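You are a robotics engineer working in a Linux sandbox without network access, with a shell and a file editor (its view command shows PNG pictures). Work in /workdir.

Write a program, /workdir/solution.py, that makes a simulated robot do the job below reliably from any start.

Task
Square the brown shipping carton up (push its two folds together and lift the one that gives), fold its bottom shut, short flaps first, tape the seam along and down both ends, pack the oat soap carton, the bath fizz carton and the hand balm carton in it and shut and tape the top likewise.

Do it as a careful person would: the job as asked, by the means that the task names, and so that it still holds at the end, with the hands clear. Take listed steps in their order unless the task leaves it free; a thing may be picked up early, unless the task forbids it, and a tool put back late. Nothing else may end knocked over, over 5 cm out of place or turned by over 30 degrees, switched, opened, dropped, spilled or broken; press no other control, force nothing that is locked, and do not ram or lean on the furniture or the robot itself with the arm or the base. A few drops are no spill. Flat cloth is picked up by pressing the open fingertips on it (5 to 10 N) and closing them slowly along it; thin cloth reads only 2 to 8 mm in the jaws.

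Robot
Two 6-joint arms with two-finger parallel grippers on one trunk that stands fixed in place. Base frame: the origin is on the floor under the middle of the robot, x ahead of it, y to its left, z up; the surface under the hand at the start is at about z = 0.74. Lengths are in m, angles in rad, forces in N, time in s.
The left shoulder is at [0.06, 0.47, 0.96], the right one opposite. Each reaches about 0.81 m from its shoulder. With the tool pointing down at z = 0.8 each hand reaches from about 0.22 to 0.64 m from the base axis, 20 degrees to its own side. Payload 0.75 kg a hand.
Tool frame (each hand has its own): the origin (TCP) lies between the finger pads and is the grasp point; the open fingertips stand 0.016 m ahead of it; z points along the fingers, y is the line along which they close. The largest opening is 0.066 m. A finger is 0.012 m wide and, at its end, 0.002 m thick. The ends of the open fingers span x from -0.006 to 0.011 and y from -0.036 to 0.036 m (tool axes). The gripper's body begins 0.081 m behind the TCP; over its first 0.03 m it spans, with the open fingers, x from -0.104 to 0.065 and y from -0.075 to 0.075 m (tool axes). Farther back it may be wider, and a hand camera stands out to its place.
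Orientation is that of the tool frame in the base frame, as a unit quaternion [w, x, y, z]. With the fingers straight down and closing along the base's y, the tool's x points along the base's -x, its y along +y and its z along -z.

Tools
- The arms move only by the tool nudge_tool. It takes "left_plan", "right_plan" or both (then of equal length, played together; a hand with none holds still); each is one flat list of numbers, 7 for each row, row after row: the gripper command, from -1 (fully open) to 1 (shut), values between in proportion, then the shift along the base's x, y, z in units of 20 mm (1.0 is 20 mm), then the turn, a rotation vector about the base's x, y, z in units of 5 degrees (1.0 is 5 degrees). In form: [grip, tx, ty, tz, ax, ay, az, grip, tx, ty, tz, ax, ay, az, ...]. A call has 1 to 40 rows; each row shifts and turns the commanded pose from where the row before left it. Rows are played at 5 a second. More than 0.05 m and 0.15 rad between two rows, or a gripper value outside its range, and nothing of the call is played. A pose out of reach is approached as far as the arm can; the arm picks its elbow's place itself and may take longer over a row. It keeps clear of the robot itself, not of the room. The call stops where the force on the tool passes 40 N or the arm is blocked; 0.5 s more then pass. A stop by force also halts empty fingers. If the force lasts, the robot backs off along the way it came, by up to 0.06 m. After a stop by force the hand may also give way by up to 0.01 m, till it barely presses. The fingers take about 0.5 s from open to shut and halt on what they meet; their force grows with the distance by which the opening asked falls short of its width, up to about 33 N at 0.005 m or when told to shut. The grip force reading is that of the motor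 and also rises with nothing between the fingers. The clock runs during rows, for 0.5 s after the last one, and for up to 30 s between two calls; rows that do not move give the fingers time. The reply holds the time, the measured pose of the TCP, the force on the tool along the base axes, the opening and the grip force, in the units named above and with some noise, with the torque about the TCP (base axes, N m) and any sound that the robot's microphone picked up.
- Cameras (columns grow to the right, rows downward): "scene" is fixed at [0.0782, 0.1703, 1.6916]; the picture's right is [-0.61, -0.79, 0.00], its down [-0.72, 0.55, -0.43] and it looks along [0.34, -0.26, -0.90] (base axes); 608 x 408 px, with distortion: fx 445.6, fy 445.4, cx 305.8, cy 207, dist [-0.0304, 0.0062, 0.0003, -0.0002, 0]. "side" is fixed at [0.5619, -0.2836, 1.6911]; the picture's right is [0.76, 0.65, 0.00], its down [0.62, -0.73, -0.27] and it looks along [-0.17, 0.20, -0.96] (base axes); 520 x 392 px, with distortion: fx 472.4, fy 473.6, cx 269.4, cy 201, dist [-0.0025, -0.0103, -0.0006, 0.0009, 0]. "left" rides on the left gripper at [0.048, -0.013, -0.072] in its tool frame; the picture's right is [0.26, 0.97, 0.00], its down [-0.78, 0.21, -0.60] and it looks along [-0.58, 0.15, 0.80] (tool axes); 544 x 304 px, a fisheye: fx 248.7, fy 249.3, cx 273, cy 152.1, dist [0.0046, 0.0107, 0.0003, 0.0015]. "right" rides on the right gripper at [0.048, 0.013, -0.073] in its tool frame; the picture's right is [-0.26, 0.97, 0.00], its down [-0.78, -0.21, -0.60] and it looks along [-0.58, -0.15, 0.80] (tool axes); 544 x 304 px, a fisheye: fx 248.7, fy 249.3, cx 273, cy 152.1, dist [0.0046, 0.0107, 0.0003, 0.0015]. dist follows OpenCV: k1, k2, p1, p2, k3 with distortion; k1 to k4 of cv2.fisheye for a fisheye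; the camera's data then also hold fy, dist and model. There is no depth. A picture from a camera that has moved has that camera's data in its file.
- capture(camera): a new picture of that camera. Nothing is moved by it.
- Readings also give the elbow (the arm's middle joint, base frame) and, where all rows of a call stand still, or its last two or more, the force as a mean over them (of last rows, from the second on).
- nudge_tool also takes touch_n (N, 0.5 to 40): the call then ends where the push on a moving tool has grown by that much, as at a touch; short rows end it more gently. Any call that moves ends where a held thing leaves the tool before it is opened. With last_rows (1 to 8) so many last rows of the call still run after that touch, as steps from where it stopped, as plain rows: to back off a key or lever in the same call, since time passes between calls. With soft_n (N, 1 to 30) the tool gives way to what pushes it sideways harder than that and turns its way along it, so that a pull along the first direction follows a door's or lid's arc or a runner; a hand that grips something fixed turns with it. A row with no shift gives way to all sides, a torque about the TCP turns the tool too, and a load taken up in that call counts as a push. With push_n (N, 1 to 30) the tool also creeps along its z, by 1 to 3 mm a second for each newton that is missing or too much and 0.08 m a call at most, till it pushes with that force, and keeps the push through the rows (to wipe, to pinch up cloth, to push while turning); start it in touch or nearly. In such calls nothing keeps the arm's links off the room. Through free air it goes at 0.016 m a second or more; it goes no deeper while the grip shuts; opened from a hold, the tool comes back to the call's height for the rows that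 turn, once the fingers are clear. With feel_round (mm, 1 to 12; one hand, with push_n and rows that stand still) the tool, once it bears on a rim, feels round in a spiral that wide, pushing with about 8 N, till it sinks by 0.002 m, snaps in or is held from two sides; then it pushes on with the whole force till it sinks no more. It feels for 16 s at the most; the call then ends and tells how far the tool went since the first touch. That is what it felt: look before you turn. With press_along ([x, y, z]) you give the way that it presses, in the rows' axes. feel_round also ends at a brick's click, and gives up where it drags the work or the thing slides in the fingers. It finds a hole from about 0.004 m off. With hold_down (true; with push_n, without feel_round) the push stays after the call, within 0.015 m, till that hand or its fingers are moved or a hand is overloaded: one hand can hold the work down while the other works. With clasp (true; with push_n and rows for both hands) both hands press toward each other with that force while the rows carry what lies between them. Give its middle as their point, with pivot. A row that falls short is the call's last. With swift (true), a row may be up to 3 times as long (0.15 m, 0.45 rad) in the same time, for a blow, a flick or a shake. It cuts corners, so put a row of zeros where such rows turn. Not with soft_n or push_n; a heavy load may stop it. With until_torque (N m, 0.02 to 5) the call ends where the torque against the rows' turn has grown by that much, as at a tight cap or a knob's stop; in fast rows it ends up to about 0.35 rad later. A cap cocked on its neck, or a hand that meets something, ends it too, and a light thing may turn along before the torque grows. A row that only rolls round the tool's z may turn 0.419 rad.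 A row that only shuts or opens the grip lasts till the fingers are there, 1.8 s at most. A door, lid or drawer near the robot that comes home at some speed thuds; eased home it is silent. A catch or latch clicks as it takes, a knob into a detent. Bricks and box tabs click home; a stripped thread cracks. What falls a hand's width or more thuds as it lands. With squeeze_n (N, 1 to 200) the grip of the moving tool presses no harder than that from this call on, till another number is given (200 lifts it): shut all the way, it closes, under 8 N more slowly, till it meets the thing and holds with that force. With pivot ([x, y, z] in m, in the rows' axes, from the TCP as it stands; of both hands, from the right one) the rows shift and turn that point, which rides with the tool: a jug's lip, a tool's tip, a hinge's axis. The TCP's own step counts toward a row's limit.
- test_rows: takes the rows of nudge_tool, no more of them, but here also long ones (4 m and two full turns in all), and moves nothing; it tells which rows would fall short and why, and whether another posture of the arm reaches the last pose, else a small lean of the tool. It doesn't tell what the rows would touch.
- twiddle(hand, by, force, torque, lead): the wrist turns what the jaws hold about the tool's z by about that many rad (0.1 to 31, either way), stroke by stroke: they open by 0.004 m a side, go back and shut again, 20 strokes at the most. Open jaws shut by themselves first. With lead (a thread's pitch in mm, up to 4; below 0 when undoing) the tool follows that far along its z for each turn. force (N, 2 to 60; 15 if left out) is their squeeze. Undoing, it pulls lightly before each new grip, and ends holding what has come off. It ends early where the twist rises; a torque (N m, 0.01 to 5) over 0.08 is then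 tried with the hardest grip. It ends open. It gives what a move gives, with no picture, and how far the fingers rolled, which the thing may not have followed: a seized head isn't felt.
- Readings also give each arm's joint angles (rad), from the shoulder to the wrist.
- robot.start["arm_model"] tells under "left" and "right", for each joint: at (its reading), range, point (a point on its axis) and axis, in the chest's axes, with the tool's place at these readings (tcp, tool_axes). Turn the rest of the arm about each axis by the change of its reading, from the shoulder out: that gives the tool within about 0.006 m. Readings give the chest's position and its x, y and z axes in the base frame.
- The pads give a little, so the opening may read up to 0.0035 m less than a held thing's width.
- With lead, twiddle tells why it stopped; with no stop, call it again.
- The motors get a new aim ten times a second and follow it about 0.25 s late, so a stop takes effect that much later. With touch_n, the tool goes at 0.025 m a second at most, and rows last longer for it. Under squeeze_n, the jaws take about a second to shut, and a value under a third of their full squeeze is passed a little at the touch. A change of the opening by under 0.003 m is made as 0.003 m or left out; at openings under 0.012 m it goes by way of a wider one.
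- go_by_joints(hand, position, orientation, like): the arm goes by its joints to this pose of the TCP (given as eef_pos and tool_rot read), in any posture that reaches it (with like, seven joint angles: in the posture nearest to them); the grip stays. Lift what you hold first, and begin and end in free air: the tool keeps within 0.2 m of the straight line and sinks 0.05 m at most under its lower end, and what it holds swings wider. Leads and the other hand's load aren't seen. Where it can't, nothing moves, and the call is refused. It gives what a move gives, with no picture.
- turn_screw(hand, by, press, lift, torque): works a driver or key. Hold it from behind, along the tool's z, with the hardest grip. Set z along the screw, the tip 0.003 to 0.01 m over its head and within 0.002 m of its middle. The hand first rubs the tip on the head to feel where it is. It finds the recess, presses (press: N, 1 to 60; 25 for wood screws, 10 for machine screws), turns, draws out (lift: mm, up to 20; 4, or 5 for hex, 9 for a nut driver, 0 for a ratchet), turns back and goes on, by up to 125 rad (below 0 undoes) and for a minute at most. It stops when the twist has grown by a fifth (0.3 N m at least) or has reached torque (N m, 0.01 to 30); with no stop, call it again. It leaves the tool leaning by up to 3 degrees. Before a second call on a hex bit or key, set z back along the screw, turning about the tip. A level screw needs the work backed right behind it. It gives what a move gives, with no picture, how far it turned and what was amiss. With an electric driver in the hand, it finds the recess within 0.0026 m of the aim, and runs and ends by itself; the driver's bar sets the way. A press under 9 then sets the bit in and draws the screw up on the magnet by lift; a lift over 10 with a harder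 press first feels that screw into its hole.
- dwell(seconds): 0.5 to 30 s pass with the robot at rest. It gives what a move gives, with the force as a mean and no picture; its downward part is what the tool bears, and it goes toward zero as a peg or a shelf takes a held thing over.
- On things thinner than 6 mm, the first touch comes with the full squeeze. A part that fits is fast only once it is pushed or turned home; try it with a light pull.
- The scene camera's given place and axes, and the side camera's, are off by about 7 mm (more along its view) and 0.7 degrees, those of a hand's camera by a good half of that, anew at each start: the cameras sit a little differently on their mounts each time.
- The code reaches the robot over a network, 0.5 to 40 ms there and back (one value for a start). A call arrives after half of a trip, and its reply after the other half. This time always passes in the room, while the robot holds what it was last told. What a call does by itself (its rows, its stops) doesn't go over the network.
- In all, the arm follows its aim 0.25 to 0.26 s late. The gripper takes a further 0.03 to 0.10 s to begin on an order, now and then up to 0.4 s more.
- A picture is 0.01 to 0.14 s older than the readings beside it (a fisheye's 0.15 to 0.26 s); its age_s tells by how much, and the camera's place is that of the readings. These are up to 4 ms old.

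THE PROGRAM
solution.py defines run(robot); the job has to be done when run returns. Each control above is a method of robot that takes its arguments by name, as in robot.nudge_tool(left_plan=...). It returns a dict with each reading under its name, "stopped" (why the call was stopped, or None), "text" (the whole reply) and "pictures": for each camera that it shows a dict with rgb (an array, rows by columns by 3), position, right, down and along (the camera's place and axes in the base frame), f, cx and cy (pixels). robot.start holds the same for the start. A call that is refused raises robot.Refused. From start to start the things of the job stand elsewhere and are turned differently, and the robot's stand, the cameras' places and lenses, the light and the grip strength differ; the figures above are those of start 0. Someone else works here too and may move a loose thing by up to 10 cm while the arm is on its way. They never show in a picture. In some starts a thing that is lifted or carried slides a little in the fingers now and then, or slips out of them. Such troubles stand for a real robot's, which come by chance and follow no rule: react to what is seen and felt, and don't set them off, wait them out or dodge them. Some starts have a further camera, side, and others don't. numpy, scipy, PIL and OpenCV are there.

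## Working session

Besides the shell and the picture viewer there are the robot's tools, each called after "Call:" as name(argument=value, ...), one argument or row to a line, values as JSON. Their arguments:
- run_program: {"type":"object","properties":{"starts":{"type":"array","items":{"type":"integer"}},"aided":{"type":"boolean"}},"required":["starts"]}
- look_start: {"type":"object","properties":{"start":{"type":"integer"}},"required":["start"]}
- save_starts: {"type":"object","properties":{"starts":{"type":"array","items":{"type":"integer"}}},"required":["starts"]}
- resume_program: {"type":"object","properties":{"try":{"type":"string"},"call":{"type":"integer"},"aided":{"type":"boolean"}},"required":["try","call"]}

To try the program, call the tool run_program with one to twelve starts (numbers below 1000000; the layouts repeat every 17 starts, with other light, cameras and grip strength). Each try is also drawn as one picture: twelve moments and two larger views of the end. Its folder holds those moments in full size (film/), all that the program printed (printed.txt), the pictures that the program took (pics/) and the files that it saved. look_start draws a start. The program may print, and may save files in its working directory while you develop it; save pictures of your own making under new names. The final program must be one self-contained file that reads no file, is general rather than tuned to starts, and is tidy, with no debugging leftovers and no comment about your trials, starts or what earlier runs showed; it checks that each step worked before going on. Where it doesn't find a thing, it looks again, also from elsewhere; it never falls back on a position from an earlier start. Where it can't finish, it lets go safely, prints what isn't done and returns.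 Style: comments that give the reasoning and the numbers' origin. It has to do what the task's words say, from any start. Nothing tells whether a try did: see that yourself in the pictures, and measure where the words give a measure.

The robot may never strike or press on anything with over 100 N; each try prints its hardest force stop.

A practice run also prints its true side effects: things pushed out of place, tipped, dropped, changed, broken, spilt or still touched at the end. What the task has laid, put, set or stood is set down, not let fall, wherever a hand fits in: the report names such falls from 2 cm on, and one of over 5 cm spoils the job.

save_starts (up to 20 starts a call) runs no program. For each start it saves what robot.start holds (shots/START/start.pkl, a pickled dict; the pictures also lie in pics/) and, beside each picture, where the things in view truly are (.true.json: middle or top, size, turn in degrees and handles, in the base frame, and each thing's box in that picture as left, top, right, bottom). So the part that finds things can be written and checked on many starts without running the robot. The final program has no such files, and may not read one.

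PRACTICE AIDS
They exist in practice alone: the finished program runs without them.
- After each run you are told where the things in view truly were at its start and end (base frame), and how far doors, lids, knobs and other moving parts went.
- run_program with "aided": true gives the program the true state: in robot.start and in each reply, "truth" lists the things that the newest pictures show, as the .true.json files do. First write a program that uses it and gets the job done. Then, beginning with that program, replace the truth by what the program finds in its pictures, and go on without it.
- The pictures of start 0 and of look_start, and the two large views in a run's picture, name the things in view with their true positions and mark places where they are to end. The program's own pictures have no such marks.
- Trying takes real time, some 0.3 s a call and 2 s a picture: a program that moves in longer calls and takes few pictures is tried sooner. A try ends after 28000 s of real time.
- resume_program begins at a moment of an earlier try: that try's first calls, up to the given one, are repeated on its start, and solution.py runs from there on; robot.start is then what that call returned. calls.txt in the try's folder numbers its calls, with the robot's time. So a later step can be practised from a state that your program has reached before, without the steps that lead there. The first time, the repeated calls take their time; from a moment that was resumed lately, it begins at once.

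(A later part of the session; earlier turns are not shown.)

```bash
cd /workdir && ls && wc -l src/*.py && cat src/10_geometry.py src/20_arm.py
```

```text
build.py
dev
fm
lg
mont.py
pics
runs
shots
solution.py
src
st
start0
t0.py
t1.py
v
vv
   137 src/10_geometry.py
   416 src/20_arm.py
   170 src/30_camera.py
   179 src/40_vision.py
   191 src/50_things.py
   205 src/55_cell.py
    87 src/60_moving.py
   143 src/62_squaring.py
   112 src/64_flaps.py
   206 src/66_taping.py
   156 src/68_packing.py
    89 src/80_job.py
  2091 total
import itertools
import re
from collections import Counter
from dataclasses import dataclass, field, replace
from functools import partial

import cv2
import numpy as np
from scipy.ndimage import gaussian_filter, maximum_filter
from scipy.spatial import cKDTree
from scipy.spatial.transform import Rotation

# ======================================================================================
# Geometry. Lengths are in metres, angles in radians, forces in newtons.
# ======================================================================================

DEG = np.pi / 180
X, Y, Z = np.eye(3)
TABLE = 0.74  # the calibration is shifted so that the table top lies exactly here


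class Trouble(Exception):
    """A step did not work; the text says what was seen or felt."""


def vec(*numbers):
    return np.array(numbers, float)


def length(v):
    return np.linalg.norm(v, axis=-1)


def unit(v):
    return v / length(v)[..., None]


def wrapped(angle, period=2 * np.pi):
    return (angle + period / 2) % period - period / 2


def turned(rotation_vector):
    return Rotation.from_rotvec(rotation_vector).as_matrix()


def turn_of(R):
    return Rotation.from_matrix(R).as_rotvec()


def turn_about(k, angle):
    """The turn about axis k, for one angle or an array of them."""
    R = np.zeros(np.shape(angle) + (3, 3))
    R[..., k, k], R[..., k - 1, k - 2], R[..., k - 2, k - 1] = 1, np.sin(angle), -np.sin(angle)
    R[..., k - 1, k - 1] = R[..., k - 2, k - 2] = np.cos(angle)
    return R


Rx, Ry, Rz = (partial(turn_about, k) for k in range(3))


def axes_from(z, x):
    """Axes with the given z, and x as near to the given one as can be."""
    z = unit(z)
    x = unit(x - z * (x @ z))
    return np.column_stack([x, np.cross(z, x), z])


DOWN = axes_from(-Z, -X)


def slanted(heading, slant, spin=0.0):
    """Tool axes for fingers that slant from straight down toward `heading` (degrees).

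    Without spin the fingers close along a level line; at 90 degrees, in the upright plane.
    """
    return Rz(heading * DEG) @ Ry(-slant * DEG) @ DOWN @ Rz(spin * DEG)


@dataclass(frozen=True)
class Frame:
    """A place and three axes. Called with local coordinates, it gives the point."""

    p: np.ndarray
    R: np.ndarray

    def __call__(self, *local):
        return self.p + self.R @ local

    def __matmul__(self, other):
        return Frame(self(*other.p), self.R @ other.R)

    def inverse(self):
        return Frame(-self.R.T @ self.p, self.R.T)

    def local(self, points):
        return (points - self.p) @ self.R

    def world(self, points):
        return points @ self.R.T + self.p

    @property
    def yaw(self):
        return np.arctan2(self.R[1, 0], self.R[0, 0])


def on_table(x, y, yaw, height=0.0):
    return Frame(vec(x, y, TABLE + height), Rz(yaw))


BASE = Frame(np.zeros(3), np.eye(3))


class Block:
    """A cuboid between two corners that are given in a frame."""

    def __init__(self, low, high, frame=BASE):
        self.half = np.subtract(high, low) / 2
        self.frame = Frame(frame(*(low + self.half)), frame.R)

    def distance(self, points):
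        """From each point to the surface; below zero inside."""
        d = np.abs(self.frame.local(points)) - self.half
        return length(np.maximum(d, 0)) + np.minimum(d.max(-1), 0)

    def skin(self, spacing=0.016):
        """Points all over the surface."""
        ticks = [np.linspace(-1, 1, int(2 * h / spacing) + 2) for h in self.half]
        grid = np.array(list(itertools.product(*ticks)))
        return self.frame.world(grid[np.abs(grid).max(1) == 1] * self.half)


def clearance(points, blocks):
    """The least distance of the points from the blocks; exact only under 0.05 m."""
    low, high = points.min(0), points.max(0)
    middle, radius = (low + high) / 2, length(high - low) / 2
    near = [b for b in blocks if b.distance(middle) < radius + 0.05]
    return min([0.05] + [b.distance(points).min() for b in near])
# ======================================================================================
# The arms
# ======================================================================================

# Link lengths and joint ranges are those of robot.start["arm_model"]. The reading's third
# joint is fixed at zero and left out. All poses in this program are of the fingertips.
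UPPER_ARM = vec(0.0595, 0, 0.3)
FOREARM, WRIST_TO_TIP, TCP_TO_TIP = 0.3, 0.216, 0.016
CRANK = np.arctan2(UPPER_ARM[0], UPPER_ARM[2])
LOWEST = vec(-3.054, -1.815, CRANK + 10 * DEG, -3.054, -1.833, -3.054)  # elbow never straight
HIGHEST = vec(3.054, 1.222, 3.107, 3.054, 2.199, 3.054)
SWING = vec(0.5, 0.5, 0.4, 0.2, 0.2, 0.12)  # about how far the hand moves for each joint's radian
WIDEST = 0.066

# The joints act as springs with dry friction. STIFFNESS (N m per rad) is the force reading
# over the joints' lag; DRAG is the lag that is left after a move in free air.
STIFFNESS = vec(68, 220, 260, 54, 86, 13)
DRAG = vec(0.2, 0.5, 0.4, 0.1, 0.2, 0.1) * DEG
SAG = 8.0  # the arms also droop as if this weight hung from the wrist

# The right gripper, measured in pictures, in mm from the fingertips along the tool's axes.
# The left one is its mirror image.
GRIPPER = np.vstack([Block(vec(*low) / 1000, vec(*high) / 1000).skin() for low, high in (
    ((-35, -75, -118), (30, 75, -97)),     # finger rail
    ((30, 0, -114), (65, 28, -78)),        # hand camera
    ((-42, -25, -151), (20, 25, -116)),    # motor
    ((-122, -28, -154), (-40, 28, -114)),  # bracket with a second, larger camera
    ((-30, -36, -231), (30, 36, -151)))])  # wrist
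# One finger: a chisel of 12 x 2 mm that swells to 56 x 26 mm over its first 54 mm.
FINGER = np.array([(side * (0.006 + 0.022 * swell), back * (0.002 + 0.024 * swell), -depth)
                   for depth in np.arange(0, 0.098, 0.009)
                   for swell in [min(1, depth / 0.054)]
                   for side in (-1, 0, 1) for back in (0, 1)])
SLEEVE = 0.028 * Rz(np.arange(8) * np.pi / 4) @ X  # a ring round the forearm

# Where the hand cameras nominally sit, in the same axes (from the cameras' own data).
MOUNT = {"left": Frame(vec(0.048, -0.013, -0.089), turned([-0.544, -0.419, 1.264])),
         "right": Frame(vec(0.048, 0.013, -0.089), turned([-0.448, -0.583, 1.760]))}


@dataclass(frozen=True)
class Aim:
    """What a hand is to do: fingertip place, tool axes, opening, and a force to exert."""

    tip: np.ndarray
    R: np.ndarray
    gap: float = 0.0
    push: np.ndarray = field(default_factory=lambda: np.zeros(3))

    def but(self, **changes):
        return replace(self, **changes)

    def shifted(self, step):
        return replace(self, tip=self.tip + step)

    def toward(self, other, part):
        return Aim(self.tip + part * (other.tip - self.tip),
                   turned(part * turn_of(other.R @ self.R.T)) @ self.R,
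                   self.gap + part * (other.gap - self.gap),
                   self.push + part * (other.push - self.push))

    def within(self, frame, swivel=0.0, spin=0.0):
        """This aim was given in `frame`; the same in the base frame. The hand may also be
        turned (degrees) about the upright through its tips, and about its own axis."""
        R = Rz(swivel * DEG) @ self.R @ Rz(spin * DEG) if swivel or spin else self.R
        return Aim(frame(*self.tip), frame.R @ R, self.gap, frame.R @ self.push)


class Arm:
    """One arm: its kinematics, its calibration, its last readings and its last order."""

    def __init__(self, name):
        self.name = name
        self.side = 1 if name == "right" else -1  # also the end of the carton that it works at
        self.shoulder = vec(0.06, -0.47 * self.side, 0.96)
        # Six joint offsets, the camera's shift and turn on its mount, the base's shift.
        self.errors = np.zeros(15)
        self.slack = np.zeros(6)    # -1 to 1: which way each joint's friction last resisted
        self.bias = np.zeros(6)     # correction of place and turn, found by `Rig.trim`
        self.contact = np.zeros(3)  # the point that does the work, in the tool's axes
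        self.load = None            # (middle in the tool's axes, weight) of a held thing
        self.held = None            # points on it, in the tool's axes
        self.cargo = None           # its name
        self.put_back = None        # a function that takes it back to where it lay
        self.aim = self.wanted = self.ordered = None
        self.angles = self.residue = self.force = self.gap = None

    # ---- kinematics

    def links(self, q, nominal=False):
        """Fingertip frame, then a point on each joint's axis and that axis."""
        shoulder = self.shoulder if nominal else self.shoulder + self.errors[12:]
        upper = Rz(self.side * q[0]) @ Ry(q[1])
        fore = upper @ Ry(q[2])
        rolled = fore @ Rz(self.side * q[3])
        R = rolled @ Ry(q[4]) @ Rz(self.side * q[5])
        elbow = shoulder + upper @ UPPER_ARM
        wrist = elbow + FOREARM * fore[:, 2]
        points = np.array([shoulder, shoulder, elbow, elbow, wrist, wrist])
        axes = np.array([self.side * Z, upper[:, 1], upper[:, 1], self.side * fore[:, 2],
                         rolled[:, 1], self.side * R[:, 2]])
        return Frame(wrist + WRIST_TO_TIP * R[:, 2], R), points, axes

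    def jacobian(self, q, point):
        _, points, axes = self.links(q)
        return np.vstack([np.cross(axes, point - points).T, axes.T])

    def solve(self, tip, R, bend=1):
        """Joint angles for one pose or many. `bend` is the sign of the wrist's bend."""
        x, y, z = np.moveaxis(tip - WRIST_TO_TIP * R[..., 2] - self.shoulder - self.errors[12:], -1, 0)
        upper, out = length(UPPER_ARM), np.hypot(x, y)
        cosine = (out ** 2 + z ** 2 - upper ** 2 - FOREARM ** 2) / (2 * upper * FOREARM)
        elbow = np.arccos(np.clip(cosine, -1, 1))
        waist = np.arctan2(y, x)
        lift = np.arctan2(out, z) - np.arctan2(FOREARM * np.sin(elbow), upper + FOREARM * np.cos(elbow))
        M = Ry(-lift - elbow) @ Rz(-waist) @ R
        return np.stack([self.side * waist, lift - CRANK, elbow + CRANK,
                         self.side * np.arctan2(bend * M[..., 1, 2], bend * M[..., 0, 2]),
                         bend * np.arccos(np.clip(M[..., 2, 2], -1, 1)),
                         self.side * np.arctan2(bend * M[..., 2, 1], -bend * M[..., 2, 0])], -1)

    def room(self, q):
        """The least angle left to a joint's end, or to a straight wrist (which is singular)."""
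        read = q - self.errors[:6]
        return min(np.min(read - LOWEST), np.min(HIGHEST - read), np.min(np.abs(read[..., 4])))

    def best_bend(self, aims):
        """The room along a path, and the bend that gives it. A joint that jumps has none."""
        tips, turns = np.array([a.tip for a in aims]), np.array([a.R for a in aims])
        paths = {bend: self.solve(tips, turns, bend) for bend in (1, -1)}
        return max((-1 if (np.abs(np.diff(q, axis=0)) > np.pi / 2).any() else self.room(q), bend)
                   for bend, q in paths.items())

    def shape(self, q, gap, held, bare=0.0):
        """Points on forearm, gripper and what it holds, without the fingers' first `bare` m."""
        hand, (_, _, elbow, _, wrist, _), axes = self.links(q)
        finger = FINGER[FINGER[:, 2] <= -bare] + gap / 2 * Y
        own = [GRIPPER * (1, self.side, 1), finger, finger * (1, -1, 1)]
        if held is not None:
            own.append(held)
        ring = SLEEVE @ axes_from(axes[3], axes[2]).T
        forearm = np.linspace(elbow, wrist, 12)[:, None] + ring
        return np.vstack([hand.world(np.vstack(own)), forearm.reshape(-1, 3)])

    # ---- readings

    def take(self, reply):
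        self.angles = np.delete(reply[self.name + "_joint angles"], 2)
        tcp = self.links(self.angles, nominal=True)[0](0, 0, -TCP_TO_TIP)
        self.residue = reply[self.name + "_eef_pos"] - tcp  # the place is read more finely
        self.force = np.array(reply[self.name + "_wrist_force"])
        self.gap = reply[self.name + "_width"]

    @property
    def q(self):
        return self.angles + self.errors[:6]

    @property
    def frame(self):
        hand = self.links(self.q)[0]
        return Frame(hand.p + self.residue, hand.R)

    @property
    def tip(self):
        return self.frame.p

    @property
    def bend(self):
        return 1 if self.wanted[4] >= 0 else -1

    @property
    def miss(self):
        """How far the working point and the tool's turn are from the aim."""
        place = Frame(self.aim.tip, self.aim.R)(*self.contact) - self.frame(*self.contact)
        return np.r_[place, turn_of(self.aim.R @ self.frame.R.T)]

    @property
    def busy(self):
        return self.aim.push.any()

    def accept_pose(self):
        """After a stop, the robot's order is the pose that the arm has reached."""
        self.aim = Aim(self.tip, self.frame.R, self.aim.gap if self.aim else min(self.gap, WIDEST))
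        self.wanted, self.ordered = self.q, self.links(self.angles, nominal=True)[0]
        self.bias, self.slack = np.zeros(6), np.zeros(6)

    def forget_held(self):
        self.contact = np.zeros(3)
        self.load = self.held = self.cargo = self.put_back = None

    # ---- orders

    def order(self, aim, bend=None):
        """The joint angles and the pose to ask for, so that the true hand does `aim`."""
        R = turned(self.bias[3:]) @ aim.R
        tip = aim.tip + self.bias[:3] + (aim.R - R) @ self.contact
        q = min((self.solve(tip, R, b) for b in ([bend] if bend else [1, -1])),
                key=lambda option: np.abs(option - self.wanted).sum())
        # A force comes from winding the joints' springs up by its torque. The robot takes a
        # lag of 0.13 rad for a blocked arm.
        forces = [(self.contact, aim.push), (-WRIST_TO_TIP * Z, SAG * Z)]
        if self.load:
            forces.append((self.load[0], self.load[1] * Z))
        torque = sum(force @ self.jacobian(q, tip + R @ point)[:3] for point, force in forces)
        q = q + np.clip(torque / STIFFNESS, -0.105, 0.105)
        # Friction changes sides within the first quarter of a degree of a joint's move.
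        self.slack = np.clip(self.slack + (q - self.wanted) / (0.25 * DEG), -1, 1)
        self.aim, self.wanted = aim, q
        angles = q - self.errors[:6] + self.slack * DRAG
        self.ordered = self.links(angles, nominal=True)[0]
        return angles, self.ordered


def listed(way):
    return way if isinstance(way, list) else [way]


def tcp_of(frame):
    return frame(0, 0, -TCP_TO_TIP)


def parked(arm):
    """High up and out at the side, where a hand is in nobody's way; and the wrist's bend there."""
    return Aim(vec(0.3, -0.45 * arm.side, 1.03), DOWN, arm.aim.gap), 1


class Rig:
    """Both arms, and the blocks that they have to keep clear of."""

    def __init__(self, robot):
        self.robot = robot
        self.left, self.right = self.arms = Arm("left"), Arm("right")
        self.sounds = ""
        self.random = np.random.default_rng(0)
        # The robot's platform overhangs the table, 0.1 m higher, up to x = 0.183.
        self.things = {"table": [Block((0, -1, 0.5), (1.2, 1, TABLE))],
                       "platform": [Block((-0.25, -0.65, 0.77), (0.186, 0.65, 0.842))]}
        for arm in self.arms:
            arm.take(robot.start)
            arm.accept_pose()

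    def blocks(self, *without):
        return [b for name, blocks in self.things.items() if name not in without for b in blocks]

    def other(self, arm):
        return self.left if arm is self.right else self.right

    def call(self, control, **arguments):
        try:
            reply = getattr(self.robot, control)(**arguments)
        except self.robot.Refused as why:
            for arm in self.arms:
                arm.accept_pose()
            raise Trouble(f"the robot refused a move: {why}") from None
        self.sounds += "".join(line for line in reply["text"].split("\n") if "heard" in line)
        for arm in self.arms if "left_eef_pos" in reply else ():
            arm.take(reply)
            ordered = arm.name + "_plan" in arguments or arguments.get("hand") == arm.name
            if ordered and (reply["stopped"] or f"{arm.name} hand out of reach" in reply["text"]):
                arm.accept_pose()
        for arm in self.arms:
            # Nothing that is carried is under 19 mm thick.
            if arm.held is not None and (arm.gap < 0.012 or f"({arm.name} hand): the held thing" in (reply["stopped"] or "")):
                name, points = arm.cargo, arm.frame.world(arm.held)
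                self.things[name] = [Block(vec(*points.min(0)[:2], TABLE), vec(*points.max(0)[:2], TABLE + 0.06))]
                arm.forget_held()
                raise Trouble(f"the {name} slipped out of the {arm.name} hand")
        return reply

    def move(self, ways, step=0.02, turn=5 * DEG, rest=1, **options):
        """Lead one hand or both through aims, {arm: aim or list of aims}, in straight lines.

        A row takes 0.2 s, so `step` and `turn` set the speed; `rest` rows stand still at the end.
        """
        ways = {arm: [arm.aim] + listed(way) for arm, way in ways.items()}
        rows = []
        for legs in zip(*(zip(way, way[1:]) for way in ways.values())):
            count = 1 + int(max(max(length(b.tip - a.tip) / step, length(turn_of(b.R @ a.R.T)) / turn,
                                    length(b.push - a.push) / 3) for a, b in legs) - 1e-6)
            rows += [[a.toward(b, (k + 1) / count) for a, b in legs] for k in range(count)]
        rows += rows[-1:] * rest
        while rows:
            plans, sent = {arm: [] for arm in ways}, []
            while rows and len(sent) < 34:  # a call takes 40 rows at the most
                sent += self.add_row(plans, rows[0]) * [rows.pop(0)]
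            stopped = self.call("nudge_tool", **{a.name + "_plan": p for a, p in plans.items()}, **options)["stopped"]
            if stopped:
                # The robot also stops when a flap that was only pinched leaves the fingers.
                if "held thing" not in stopped:
                    raise Trouble(stopped)
                row = re.search(r"row (\d+)", stopped)
                rows[:0] = sent[int(row[1]):] if row else []

    @staticmethod
    def add_row(plans, aims):
        """Add a row for each hand, in nudge_tool's units. Returns into how many it had to be cut."""
        steps = []
        for arm, aim in zip(plans, aims):
            before = arm.ordered
            after = arm.order(aim)[1]
            steps.append((tcp_of(after) - tcp_of(before), turn_of(after.R @ before.R.T)))
        count = 1 + int(max(max(length(shift) / 0.045, length(turn) / 0.14) for shift, turn in steps))
        for plan, aim, (shift, turn) in zip(plans.values(), aims, steps):
            grip = np.clip(1 - 2 * aim.gap / WIDEST, -1, 1)
            plan += [float(n) for n in (grip, *shift / count / 0.02, *turn / count / (5 * DEG))] * count
        return count

    def trim(self, *arms, tries=2, within=0.0015, only=None):
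        """Correct the orders by what the hands still miss; along one direction if `only`."""
        for _ in range(tries):
            todo = []
            for arm in arms:
                miss = arm.miss if only is None else np.r_[only * (arm.miss[:3] @ only), 0, 0, 0]
                if length(miss[:3]) > 0.025:
                    raise Trouble(f"something holds the {arm.name} hand back")
                if length(miss[:3]) > within or length(miss[3:]) > 1 * DEG:
                    arm.bias = arm.bias + miss
                    todo.append(arm)
            if not todo:
                return
            self.move({arm: arm.aim for arm in todo}, rest=2)

    def bear(self, arm, normal):
        """In contact the surface decides where the tips are. Move the order along its normal
        to there, so that the hand presses with just the force of its aim."""
        for _ in range(3):
            if abs(arm.miss[:3] @ normal) > 0.012:
                raise Trouble(f"the {arm.name} hand does not bear on what it should")
            beyond = -(arm.miss + arm.bias)[:3] @ normal
            if abs(beyond) > 0.0007:
                arm.bias = arm.bias + np.r_[beyond * normal, 0, 0, 0]
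                self.move({arm: arm.aim}, rest=2)

    def grip(self, arm, gap, **options):
        self.move({arm: arm.aim.but(gap=gap)}, rest=2, **options)

    # ---- moves through free air

    def travel(self, goals):
        """Take hands to aims, {arm: (aim, bend)}, by their joints and round whatever is in the way.

        The hand with the easier way goes first. If there is none, a free hand makes room.
        """
        waiting = dict(goals)
        free = [arm for arm in self.arms if not arm.busy]
        while waiting:
            routes = ((arm, self.route(arm, *goal, attempts)) for attempts in (0, 40, 400) for arm, goal in waiting.items())
            arm, route = next(((arm, route) for arm, route in routes if route), (None, None))
            if route:
                self.follow(arm, route, waiting.pop(arm)[0].gap)
            else:
                arm = next((arm for arm in free if self.other(arm) in waiting), None)
                route = arm and self.route(arm, *parked(arm), 400)
                if not route:
                    raise Trouble("the hands find no free way")
                self.follow(arm, route, arm.aim.gap)
            free = [other for other in free if other is not arm]

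    def park(self, *arms):
        self.travel({arm: parked(arm) for arm in arms})

    def follow(self, arm, route, gap):
        if abs(gap - arm.aim.gap) > 0.002:
            self.move({arm: arm.aim.but(gap=gap)}, rest=0)
        arm.bias = np.zeros(6)
        for start, end in zip(route, route[1:]):
            # Short legs keep go_by_joints on the line in joint space that was checked.
            legs = 1 + int(np.max(np.abs(end - start) / vec(45, 45, 45, 100, 70, 200) / DEG))
            for q in np.linspace(start, end, legs + 1)[1:]:
                hand = arm.links(q)[0]
                angles, ordered = arm.order(Aim(hand.p, hand.R, gap), 1 if q[4] >= 0 else -1)
                reply = self.call("go_by_joints", hand=arm.name, position=tcp_of(ordered).tolist(),
                                  orientation=np.roll(Rotation.from_matrix(ordered.R).as_quat(), 1).tolist(),
                                  like=np.insert(angles, 2, 0).tolist())
                if reply["stopped"]:
                    raise Trouble(reply["stopped"])

    def route(self, arm, aim, bend, attempts):
        """Joint angles from here to an aim: straight if that is free, else over random stations."""
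        blocks, other = self.blocks(), self.other(arm)
        neighbour = cKDTree(other.shape(other.q, other.gap, other.held))

        def distances(q):
            points = arm.shape(q, aim.gap, arm.held)
            return clearance(points, blocks), neighbour.query(points, distance_upper_bound=0.05)[0].min()

        start, goal = arm.solve(arm.aim.tip, arm.aim.R, arm.bend), arm.solve(aim.tip, aim.R, bend)
        if arm.room(goal) <= 0 or distances(goal)[1] < 0.015:
            return None
        ends = [(q, min(distances(q)) - 0.003) for q in (start, goal)]

        def passable(a, b):
            # 25 mm of room, but less near an end that has less itself.
            line = np.linspace(a, b, 3 + int(np.abs(b - a) @ SWING / 0.025))
            return all(min(distances(q)) >= min([0.025] + [room + 0.03 * np.abs(q - end).max() for end, room in ends])
                       for q in self.random.permutation(line))

        def station(near, scatter):
            hand = arm.links(near)[0]
            q = arm.solve(hand.p + self.random.uniform(0.03, 0.2) * Z, hand.R, 1 if near[4] >= 0 else -1)
            return q + scatter * self.random.normal(size=6) * vec(0.3, 0.2, 0.2, 0.4, 0.3, 0.4)

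        if passable(start, goal):
            return [start, goal]
        trees = [[start]], [[goal]]
        for attempt in range(attempts):
            grown, facing = trees[attempt % 2], trees[1 - attempt % 2]
            branch = grown[self.random.integers(len(grown))]
            q = station(branch[-1], min(1.5, attempt / 40))
            x, _, z = arm.links(q)[0].p  # only over the table is the room known
            if len(branch) < 3 and x > 0.14 and z < 1.35 and arm.room(q) > 3 * DEG and passable(branch[-1], q):
                grown.append(branch + [q])
                for match in sorted(facing, key=len)[:8]:
                    if passable(q, match[-1]):
                        return (branch + [q] + match[::-1])[::1 if attempt % 2 == 0 else -1]
        return None
```

```bash
cd /workdir && cat src/50_things.py src/55_cell.py
```

```text
# ======================================================================================
# The things on the table. Their sizes were measured in calibrated pictures.
# ======================================================================================

# The carton's frame lies on the table under its middle: u (x) runs along its length, away
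# from the left arm, and v (y) across it. Sizes are between the middles of the walls.
HALF_LENGTH, HALF_WIDTH, DEPTH, FLAP, CARD = 0.112, 0.077, 0.101, 0.076, 0.0035
UNDER = 0.004        # the short flaps hinge this much lower, to go under the long ones
RIGHT_FOLD = 0.26    # u of the flat carton's far fold; its near one is at -END
END = HALF_LENGTH + CARD / 2  # u of an end wall's outer face
# Flap angles from upright, inward: the short ones at -u and +u, the long ones at -v and +v.
OPEN, TUCKED, SHUT = DEG * vec(0, 0, 0, 0), DEG * vec(90, 90, 0, 0), DEG * vec(90, 90, 90, 90)


def flat_shape():
    """The border of the upper layer: a short and a long wall, with slots between their flaps."""
    half = 0.001 * vec((-113, 0, 6), (-113, 50, 6), (-109, 50, 6), (-109, 123.5, 6), (38, 123.5, 11),
                       (38, 51, 11), (42, 51, 12), (42, 126.5, 12), (256, 126.5, 12), (256, 50, 12),
                       (260, 50, 12), (260, 0, 12))
    return np.array([line(a, b) for border in (half, half * (1, -1, 1)) for a, b in zip(border, border[1:])])


def tube_shape(upper, lower):
    """The squared carton about its middle, with the flaps at both ends folded as given.
    A crease that was never folded does not show, so there the flap is part of its wall."""
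    plates = []
    for side in -1, 1:
        for long, out, along, half in ((0, side * X, Y, HALF_LENGTH), (1, side * Y, X, HALF_WIDTH)):
            width, rise = HALF_LENGTH + HALF_WIDTH - half, DEPTH / 2 - UNDER * (1 - long)
            corner, ends = half * out - width * along, []
            for up, angles in (Z, upper), (-Z, lower):
                angle = angles[2 * long + (side > 0)]
                ends.append((rise if angle else rise + FLAP) * up)
                if angle:
                    plates.append(plate(corner + rise * up + 0.002 * along, (2 * width - 0.004) * along,
                                        FLAP * (np.cos(angle) * up - np.sin(angle) * out)))
            plates.append(plate(corner + ends[1], 2 * width * along, ends[0] - ends[1]))
    return np.array(plates)


@dataclass(frozen=True)
class Carton:
    """Where the carton is and how far the work on it has got."""

    frame: Frame
    posture: str = "flat"  # then "lying" (squared), "bottom up" and "upright"
    flaps: np.ndarray = field(default_factory=OPEN.copy)  # those at its upper end
    skew: float = 0.0      # how far its end walls, going up or toward +v, lean toward +u
    taped: bool = False    # at its upper end, so that no flap shows

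    def but(self, **changes):
        return replace(self, **changes)

    @property
    def rim(self):
        """Height of the upper long flaps' hinges; bottom up, it stands on its top flaps."""
        return DEPTH + (FLAP if self.posture == "bottom up" else CARD)

    @property
    def mouth(self):
        return self.frame @ Frame(self.rim * Z, np.eye(3))

    def shape(self):
        if self.posture == "flat":
            return flat_shape()
        leaning = np.array([X, Rz(-self.skew) @ Y, Z])
        if self.taped:
            size = vec(2 * END, 2 * HALF_WIDTH + CARD, self.rim + CARD / 2)
            return cuboid(size, size * Z / 2) @ leaning
        shape = tube_shape(self.flaps, SHUT if self.posture == "upright" else OPEN)
        if self.posture == "lying":
            return (shape + HALF_WIDTH * Y) @ leaning @ Rx(90 * DEG).T + CARD / 2 * Z
        return shape @ leaning + (self.rim - DEPTH / 2) * Z

    def outline(self):
        """Points along all its edges."""
        shape = self.frame.world(self.shape())
        return points_on(shape, *stations(shape, 0.02))[0]

    def blocks(self):
        corners = self.shape().reshape(-1, 3)
        return [Block(corners.min(0) - CARD / 2, corners.max(0) + CARD / 2, self.frame)]


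def fit_carton(views, guess, spread):
    """The carton as the views show it, the share of its edges found, the doubt about its place,
    and its height error. `spread` is how far off the guess may be."""
    def carton_at(x, y, yaw, height, skew, *flaps):
        return guess.but(frame=on_table(x, y, yaw, height), skew=skew, flaps=flaps * np.sign(guess.flaps))

    def shape_at(*numbers):
        carton = carton_at(*numbers)
        return carton.frame.world(carton.shape())

    (x, y, yaw, height, *angles), found, doubt = fit(
        shape_at, (*guess.frame.p[:2], guess.frame.yaw, 0, guess.skew, *guess.flaps),
        (spread, spread, 5 * spread, 0.003, 10 * spread, *[6 * DEG] * 4), tones(views), (16, 12, 8, 5, 3, 2.5))
    return carton_at(x, y, yaw, 0, *angles), found, doubt[:2].max(), height


def find_carton(views, expected, reach=0.12, turn=36 * DEG):
    """The carton near where it is expected, the share of its edges found, and its height error."""
    yaws = expected.frame.yaw + np.arange(-turn, turn + DEG, 3 * DEG)
    carton, found, doubt, height = max((fit_carton(views, expected.but(frame=on_table(*place)), 0.01) for place
                                        in likely_places(expected.shape(), views, expected.frame.p, reach, yaws)),
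                                       key=lambda result: result[1])
    # One face alone can fit well and still leave the place open.
    return carton, found * (doubt < 0.0015), height


# The goods: name, colour of the pack, size. They lie on a board 8 mm thick.
GOODS = {"oat soap carton": ("yellow", vec(0.086, 0.052, 0.032)),
         "bath fizz carton": ("purple", vec(0.104, 0.048, 0.040)),
         "hand balm carton": ("teal", vec(0.128, 0.038, 0.034))}
BOARD = vec(0.18, 0.24, 0.008)


def find_good(views, name, near, reach, floor=TABLE, behind=()):
    """A pack as a block with its long side along x, or None. It may have tipped on its side."""
    colour, size = GOODS[name]
    images, results = painted(views, colour), []
    for patch in patches(images, near, reach, floor + 0.02)[:2]:
        middle = patch.mean(0)
        along = np.linalg.svd(patch - middle, full_matrices=False)[2][0]
        for sides, turn in itertools.product((size, size[[0, 2, 1]]), (0, 35 * DEG, -35 * DEG)):
            def shape_at(*numbers):
                return on_table(*numbers).world(cuboid(sides))

            spread = (0.02, 0.02, 20 * DEG, 0.004)
            guess = (*middle[:2], np.arctan2(along[1], along[0]) + turn, floor - TABLE + sides[2] / 2)
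            numbers, outline, _ = fit(shape_at, guess, spread, images, (20, 12, 8, 5, 3), behind)
            numbers, edges, _ = fit(shape_at, numbers, spread, tones(views), (3, 2.5), behind)
            if outline > 0.3 and edges > 0.5:
                results.append((outline + edges, Block(-sides / 2, sides / 2, on_table(*numbers))))
            if outline + edges > 1.3:
                break
    return max(results, key=lambda result: result[0])[1] if results else None


def find_board(views, goods):
    """The board under the goods, which lie in a row across it."""
    middle = np.mean([good.frame.p for good in goods], 0)
    shape = plate(BOARD * (-0.5, -0.5, 1), BOARD * X, BOARD * Y)[None]
    cover = np.vstack([good.frame.world(cuboid(2 * good.half)) for good in goods])
    fits = [fit(lambda *numbers: on_table(*numbers).world(shape), place, (0.01, 0.01, 3 * DEG), tones(views),
                (8, 5, 3), cover) for place in likely_places(shape, views, middle, 0.06, np.arange(0, 180, 4) * DEG, 2)]
    return Block(BOARD * (-0.5, -0.5, 0), BOARD * (0.5, 0.5, 1), on_table(*max(fits, key=lambda r: r[1])[0]))


# The tape gun's frame: origin in the middle of its roller, x toward its nose, y toward the
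# roll, z along the roller. It lies on its side, with z up.
ROLLER, ROLL = 0.012, vec(-0.1048, 0.0593, 0)
HANDLE, HANDLE_SIZE = vec(-0.2283, 0.0308, 0), vec(0.127, 0.019, 0.0275)
GUN_HEIGHT, GUN_WEIGHT, GUN_MIDDLE = 0.028, 4.5, vec(-0.115, 0.045, 0)
GUN_SHAPE = np.vstack([ring(0.054, ROLL + 0.026 * Z), ring(0.0365, ROLL + 0.0275 * Z), cuboid(HANDLE_SIZE, HANDLE)])


def gun_blocks(frame):
    return [Block(ROLL - (0.052, 0.052, 0.028), ROLL + (0.052, 0.052, 0.029), frame),
            Block(vec(-0.175, -0.002, -0.028), vec(-0.05, 0.06, -0.022), frame),  # side plate
            Block(vec(-0.05, -0.012, -0.028), vec(0.012, 0.03, 0.027), frame),    # tape, roller and blade
            Block(HANDLE - HANDLE_SIZE / 2, HANDLE + HANDLE_SIZE / 2, frame)]


def find_gun(views, near, reach):
    """The frame of the gun as it lies, or None. The red handle and hub give the first guess."""
    results = []
    for patch in patches(painted(views, "red"), near, reach, TABLE + 0.045)[:3]:
        middle = patch.mean(0)
        _, extent, (along, *_) = np.linalg.svd(patch - middle, full_matrices=False)
        for turn in (0, np.pi) if extent[0] > 2 * extent[1] else ():
            yaw = np.arctan2(along[1], along[0]) + turn
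            numbers, found, _ = fit(lambda *n: on_table(*n).world(GUN_SHAPE - HANDLE), (*middle[:2], yaw, GUN_HEIGHT),
                                    (0.015, 0.015, 6 * DEG, 0.003), tones(views), (16, 12, 8, 5, 3, 2.5))
            frame = on_table(*numbers) @ Frame(-HANDLE, np.eye(3))
            if found > 0.55 and patches(painted(views, "orange"), frame(*ROLL), 0.04, TABLE + 0.045):
                results.append((found, frame))
    return max(results, key=lambda result: result[0])[1] if results else None


def find_leaflet(points, random):
    """The instruction sheet that leans behind the work: the steep plane with the most features."""
    points = points[(np.abs(points - (0.75, -0.2, TABLE + 0.15)) < (0.3, 0.45, 0.13)).all(1)]
    trios = points[random.integers(len(points), size=(400, 3))]
    normals = unit(np.cross(trios[:, 1] - trios[:, 0], trios[:, 2] - trios[:, 0]) + 1e-12)
    near = np.abs(normals @ points.T - (normals * trios[:, 0]).sum(1)[:, None]) < 0.004
    face = points[near[np.argmax(near.sum(1) * (np.abs(normals[:, 2]) < 0.8))]]
    back = np.linalg.svd(face - face.mean(0), full_matrices=False)[2][2]
    frame = Frame(face.mean(0), axes_from(back * np.sign(back[0]), Z))
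    low, high = np.percentile(frame.local(face), (0.5, 99.5), axis=0)
    return Block(vec(low[0] - 0.05, low[1] - 0.025, -0.002), vec(high[0] + 0.03, high[1] + 0.025, 0.1), frame)
# ======================================================================================
# Knowing where the things are, and choosing where to work
# ======================================================================================

@dataclass(frozen=True)
class Way:
    """The aims that a hand will pass, in the frame of its work. It may take any style among
    the `swivels` and `spins` (see `Aim.within`), and come close to the things it `touches`."""

    arm: Arm
    aims: list
    swivels: tuple = (0,)
    spins: tuple = (0,)
    touches: tuple = ("carton",)
    holds: np.ndarray = None  # points on what it will then carry, in the tool's axes


@dataclass(frozen=True)
class Needs:
    """What a step needs of the carton's site: ways for the hands, and room for `swept` points.
    The search for a site begins at the `usual` one, which follows from the arms' reach."""

    ways: list
    swept: np.ndarray
    usual: Frame = None


class Cell(Rig):
    """The rig, together with what it knows of the things."""

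    def __init__(self, robot):
        super().__init__(robot)
        self.carton = self.gun = None
        self.home = None     # where the gun belongs, from when it is picked up until it is back
        self.hanging = None  # how the gun sits in the right hand (see `gun_grip`)
        self.sealed, self.packed = [], []  # the postures in which tape was seen to hold; the goods inside

    def note_carton(self, carton):
        self.carton, self.things["carton"] = carton, carton.blocks()

    def note_gun(self, frame):
        self.gun, self.things["tape gun"] = frame, gun_blocks(frame)

    def judge(self, way, site, enough=1.0, floor=-np.inf):
        """The best style for a way at a site: its ease, the style, and the wrist's bend.

        An ease of 1 means 10 degrees short of every joint's end and 15 mm clear of all things.
        The search ends at `enough`, and spends no time on what is under `floor`.
        """
        arm, blocks, best = way.arm, self.blocks(*way.touches), (floor, None, None)
        for style in itertools.product(way.swivels, way.spins):
            aims = [aim.within(site, *style) for aim in way.aims]
            room, bend = arm.best_bend(aims)
            ease = room / (10 * DEG)
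            for aim in aims:
                if ease > best[0]:
                    points = arm.shape(arm.solve(aim.tip, aim.R, bend), aim.gap, way.holds, bare=0.03)
                    ease = min(ease, clearance(points, blocks) / 0.015)
            if ease > best[0]:
                best = ease, style, bend
            if ease >= enough:
                break
        return best

    def ease(self, needs, site, floor=-np.inf):
        """The least ease among the ways and the swept room of `needs`, up to 1."""
        least = min(1, clearance(site.world(needs.swept), self.blocks("table", "carton")) / 0.015)
        for way in needs.ways:
            if least > floor:
                least = min(least, self.judge(way, site, least, floor)[0])
        return least

    def look(self, arm, target, distance=0.34, unlike=(), side=Z, cone=1.2):
        """A picture of `target` from a free place near the hand, but away from earlier views.

        The place lies toward `side`, give or take `cone` as much sideways. A hand that holds
        something down stays where it is.
        """
        if arm.busy:
            return [View(self, arm)]

        def cost(aim):
            eye = Frame(aim.tip, aim.R)(*MOUNT[arm.name].p)
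            novelty = min([0.15] + [length(eye - view.eye.p) for view in unlike])
            return np.abs(arm.solve(aim.tip, aim.R) - arm.q) @ SWING - 8 * novelty

        other = self.other(arm)
        neighbour = cKDTree(other.shape(other.q, other.gap, other.held))
        gap = WIDEST if arm.held is None else arm.aim.gap
        aims = [looking(arm, target + distance * unit(side + cone * self.random.uniform(-1, 1, 3) * (1, 1, 0)), target,
                        self.random.uniform(-100, 100)).but(gap=gap) for _ in range(400)]
        for aim in sorted(aims, key=cost):
            q = arm.solve(aim.tip, aim.R)
            if arm.room(q) > 8 * DEG:
                points, sight = arm.shape(q, gap, arm.held), np.linspace(aim.tip, target, 8)
                if clearance(points, self.blocks()) > 0.04 and neighbour.query([*points, *sight])[0].min() > 0.05:
                    route = self.route(arm, aim, 1, attempts=40)
                    if route:
                        self.follow(arm, route, gap)
                        return [View(self, arm)]
        return []


def identify(cell, views, points):
    """Find every thing in the calibrated views, and level the calibration on their heights."""
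    carton, found, height = find_carton(views, Carton(on_table(0.4, -0.15, -90 * DEG)), 0.22, 66 * DEG)
    goods = {name: find_good(views, name, vec(0.45, 0.1), 0.4, TABLE + BOARD[2]) for name in GOODS}
    gun = find_gun(views, vec(0.45, -0.5), 0.4)
    missing = [name for name, thing in {"flat carton": found > 0.55, "tape gun": gun, **goods}.items() if not thing]
    if missing:
        raise Trouble("cannot find the " + " and the ".join(missing))
    level = np.mean([height, gun.p[2] - TABLE - GUN_HEIGHT]
                    + [good.frame.p[2] - good.half[2] - TABLE - BOARD[2] for good in goods.values()])
    for arm in cell.arms:
        arm.errors[14] -= level
        arm.aim = arm.aim.shifted(-level * Z)
    for view in views:
        view.place()
    cell.note_carton(carton)
    cell.note_gun(on_table(*gun.p[:2], gun.yaw, GUN_HEIGHT))
    cell.things.update({name: [good] for name, good in goods.items()})
    cell.things["board"] = [find_board(views, goods.values())]
    cell.things["leaflet"] = [find_leaflet(points - level * Z, cell.random)]


def take_stock(cell):
    """Calibrate the arms and find the things; what is missed is looked for from other places."""
    # Until they are found: room for low things anywhere, and for tall ones at the back.
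    cell.things["unknown"] = [Block((0.15, -0.8, 0.7), (1, 0.6, 0.86)), Block((0.55, -0.6, 0.7), (1, 0.2, 1.01))]
    cell.park(*cell.arms)
    views = survey(cell, scatter=0.03 if cell.left.errors.any() else 0.0)
    identify(cell, views, calibrate(cell, views))
    del cell.things["unknown"]


def locate(cell, *expected):
    """Find the carton, in one of the expected states, with both hands' cameras from ever more places."""
    views = []
    for reach in 0.06, 0.12, 0.2:
        for arm in cell.arms:
            views += cell.look(arm, expected[0].outline().mean(0), unlike=views)
        if len(views) > 2 or len(expected) == 1:
            carton, found, _ = max((find_carton(views, state, reach) for state in expected), key=lambda result: result[1])
            if found > 0.55:
                return cell.note_carton(carton)
    raise Trouble("cannot find the carton")


def apart(first, second):
    """About how far a carton's ends move between two frames."""
    return length(first.p - second.p) + HALF_LENGTH * abs(wrapped(first.yaw - second.yaw))


def between(first, second, part):
    return on_table(*(first.p + part * (second.p - first.p))[:2], first.yaw + part * wrapped(second.yaw - first.yaw))


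class Stance:
    """Hands that have gone to the first aims of their ways, and now work in the site's frame."""

    def __init__(self, cell, site, *ways):
        self.cell, self.site = cell, site
        choices = [cell.judge(way, site, enough=1.2) for way in ways]
        if min(ease for ease, _, _ in choices) <= 0:
            raise Trouble("the hands have no room there")
        self.styles = {way.arm: style for way, (_, style, _) in zip(ways, choices)}
        cell.travel({way.arm: (way.aims[0].within(site, *style), bend) for way, (_, style, bend) in zip(ways, choices)})

    def move(self, ways, **options):
        return self.cell.move({arm: [aim.within(self.site, *self.styles[arm]) for aim in listed(way)]
                               for arm, way in ways.items()}, **options)

    def tip(self, arm):
        return self.site.local(arm.tip)


def stand_by(cell, *ways):
    """Take a stance at the carton and look once more: someone may have moved it meanwhile.

    From so near, the views can confirm its place, but are too narrow to find a new one.
    """
    stance = Stance(cell, cell.carton.frame, *ways)
    views = [View(cell, arm) for arm in stance.styles if arm.held is None]
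    views = views or cell.look(cell.left, cell.carton.outline().mean(0), 0.38)
    carton, found, *_ = fit_carton(views, cell.carton, 0.003)
    if found > 0.42 and apart(stance.site, carton.frame) < 0.007:
        if len(views) > 1:
            cell.note_carton(carton)
            stance.site = carton.frame
        return stance
    locate(cell, cell.carton)
    if apart(stance.site, cell.carton.frame) > 0.015:
        raise Trouble("the carton was not where it had been seen")
    return Stance(cell, cell.carton.frame, *ways)


def still_there(view, frame, shape, name):
    """A thing's frame, refined by a last view from near by; trouble if it has been moved."""
    def frame_at(*numbers):
        return frame @ Frame(vec(*numbers[:3]), Rz(numbers[3]))

    numbers, found, _ = fit(lambda *n: frame_at(*n).world(shape), np.zeros(4), (0.003, 0.003, 0.001, DEG), tones([view]), (12, 8, 5, 3))
    if found < 0.4 or length(numbers[:3]) > 0.007:
        raise Trouble(f"the {name} was not where it had been seen")
    return frame_at(*numbers)
```

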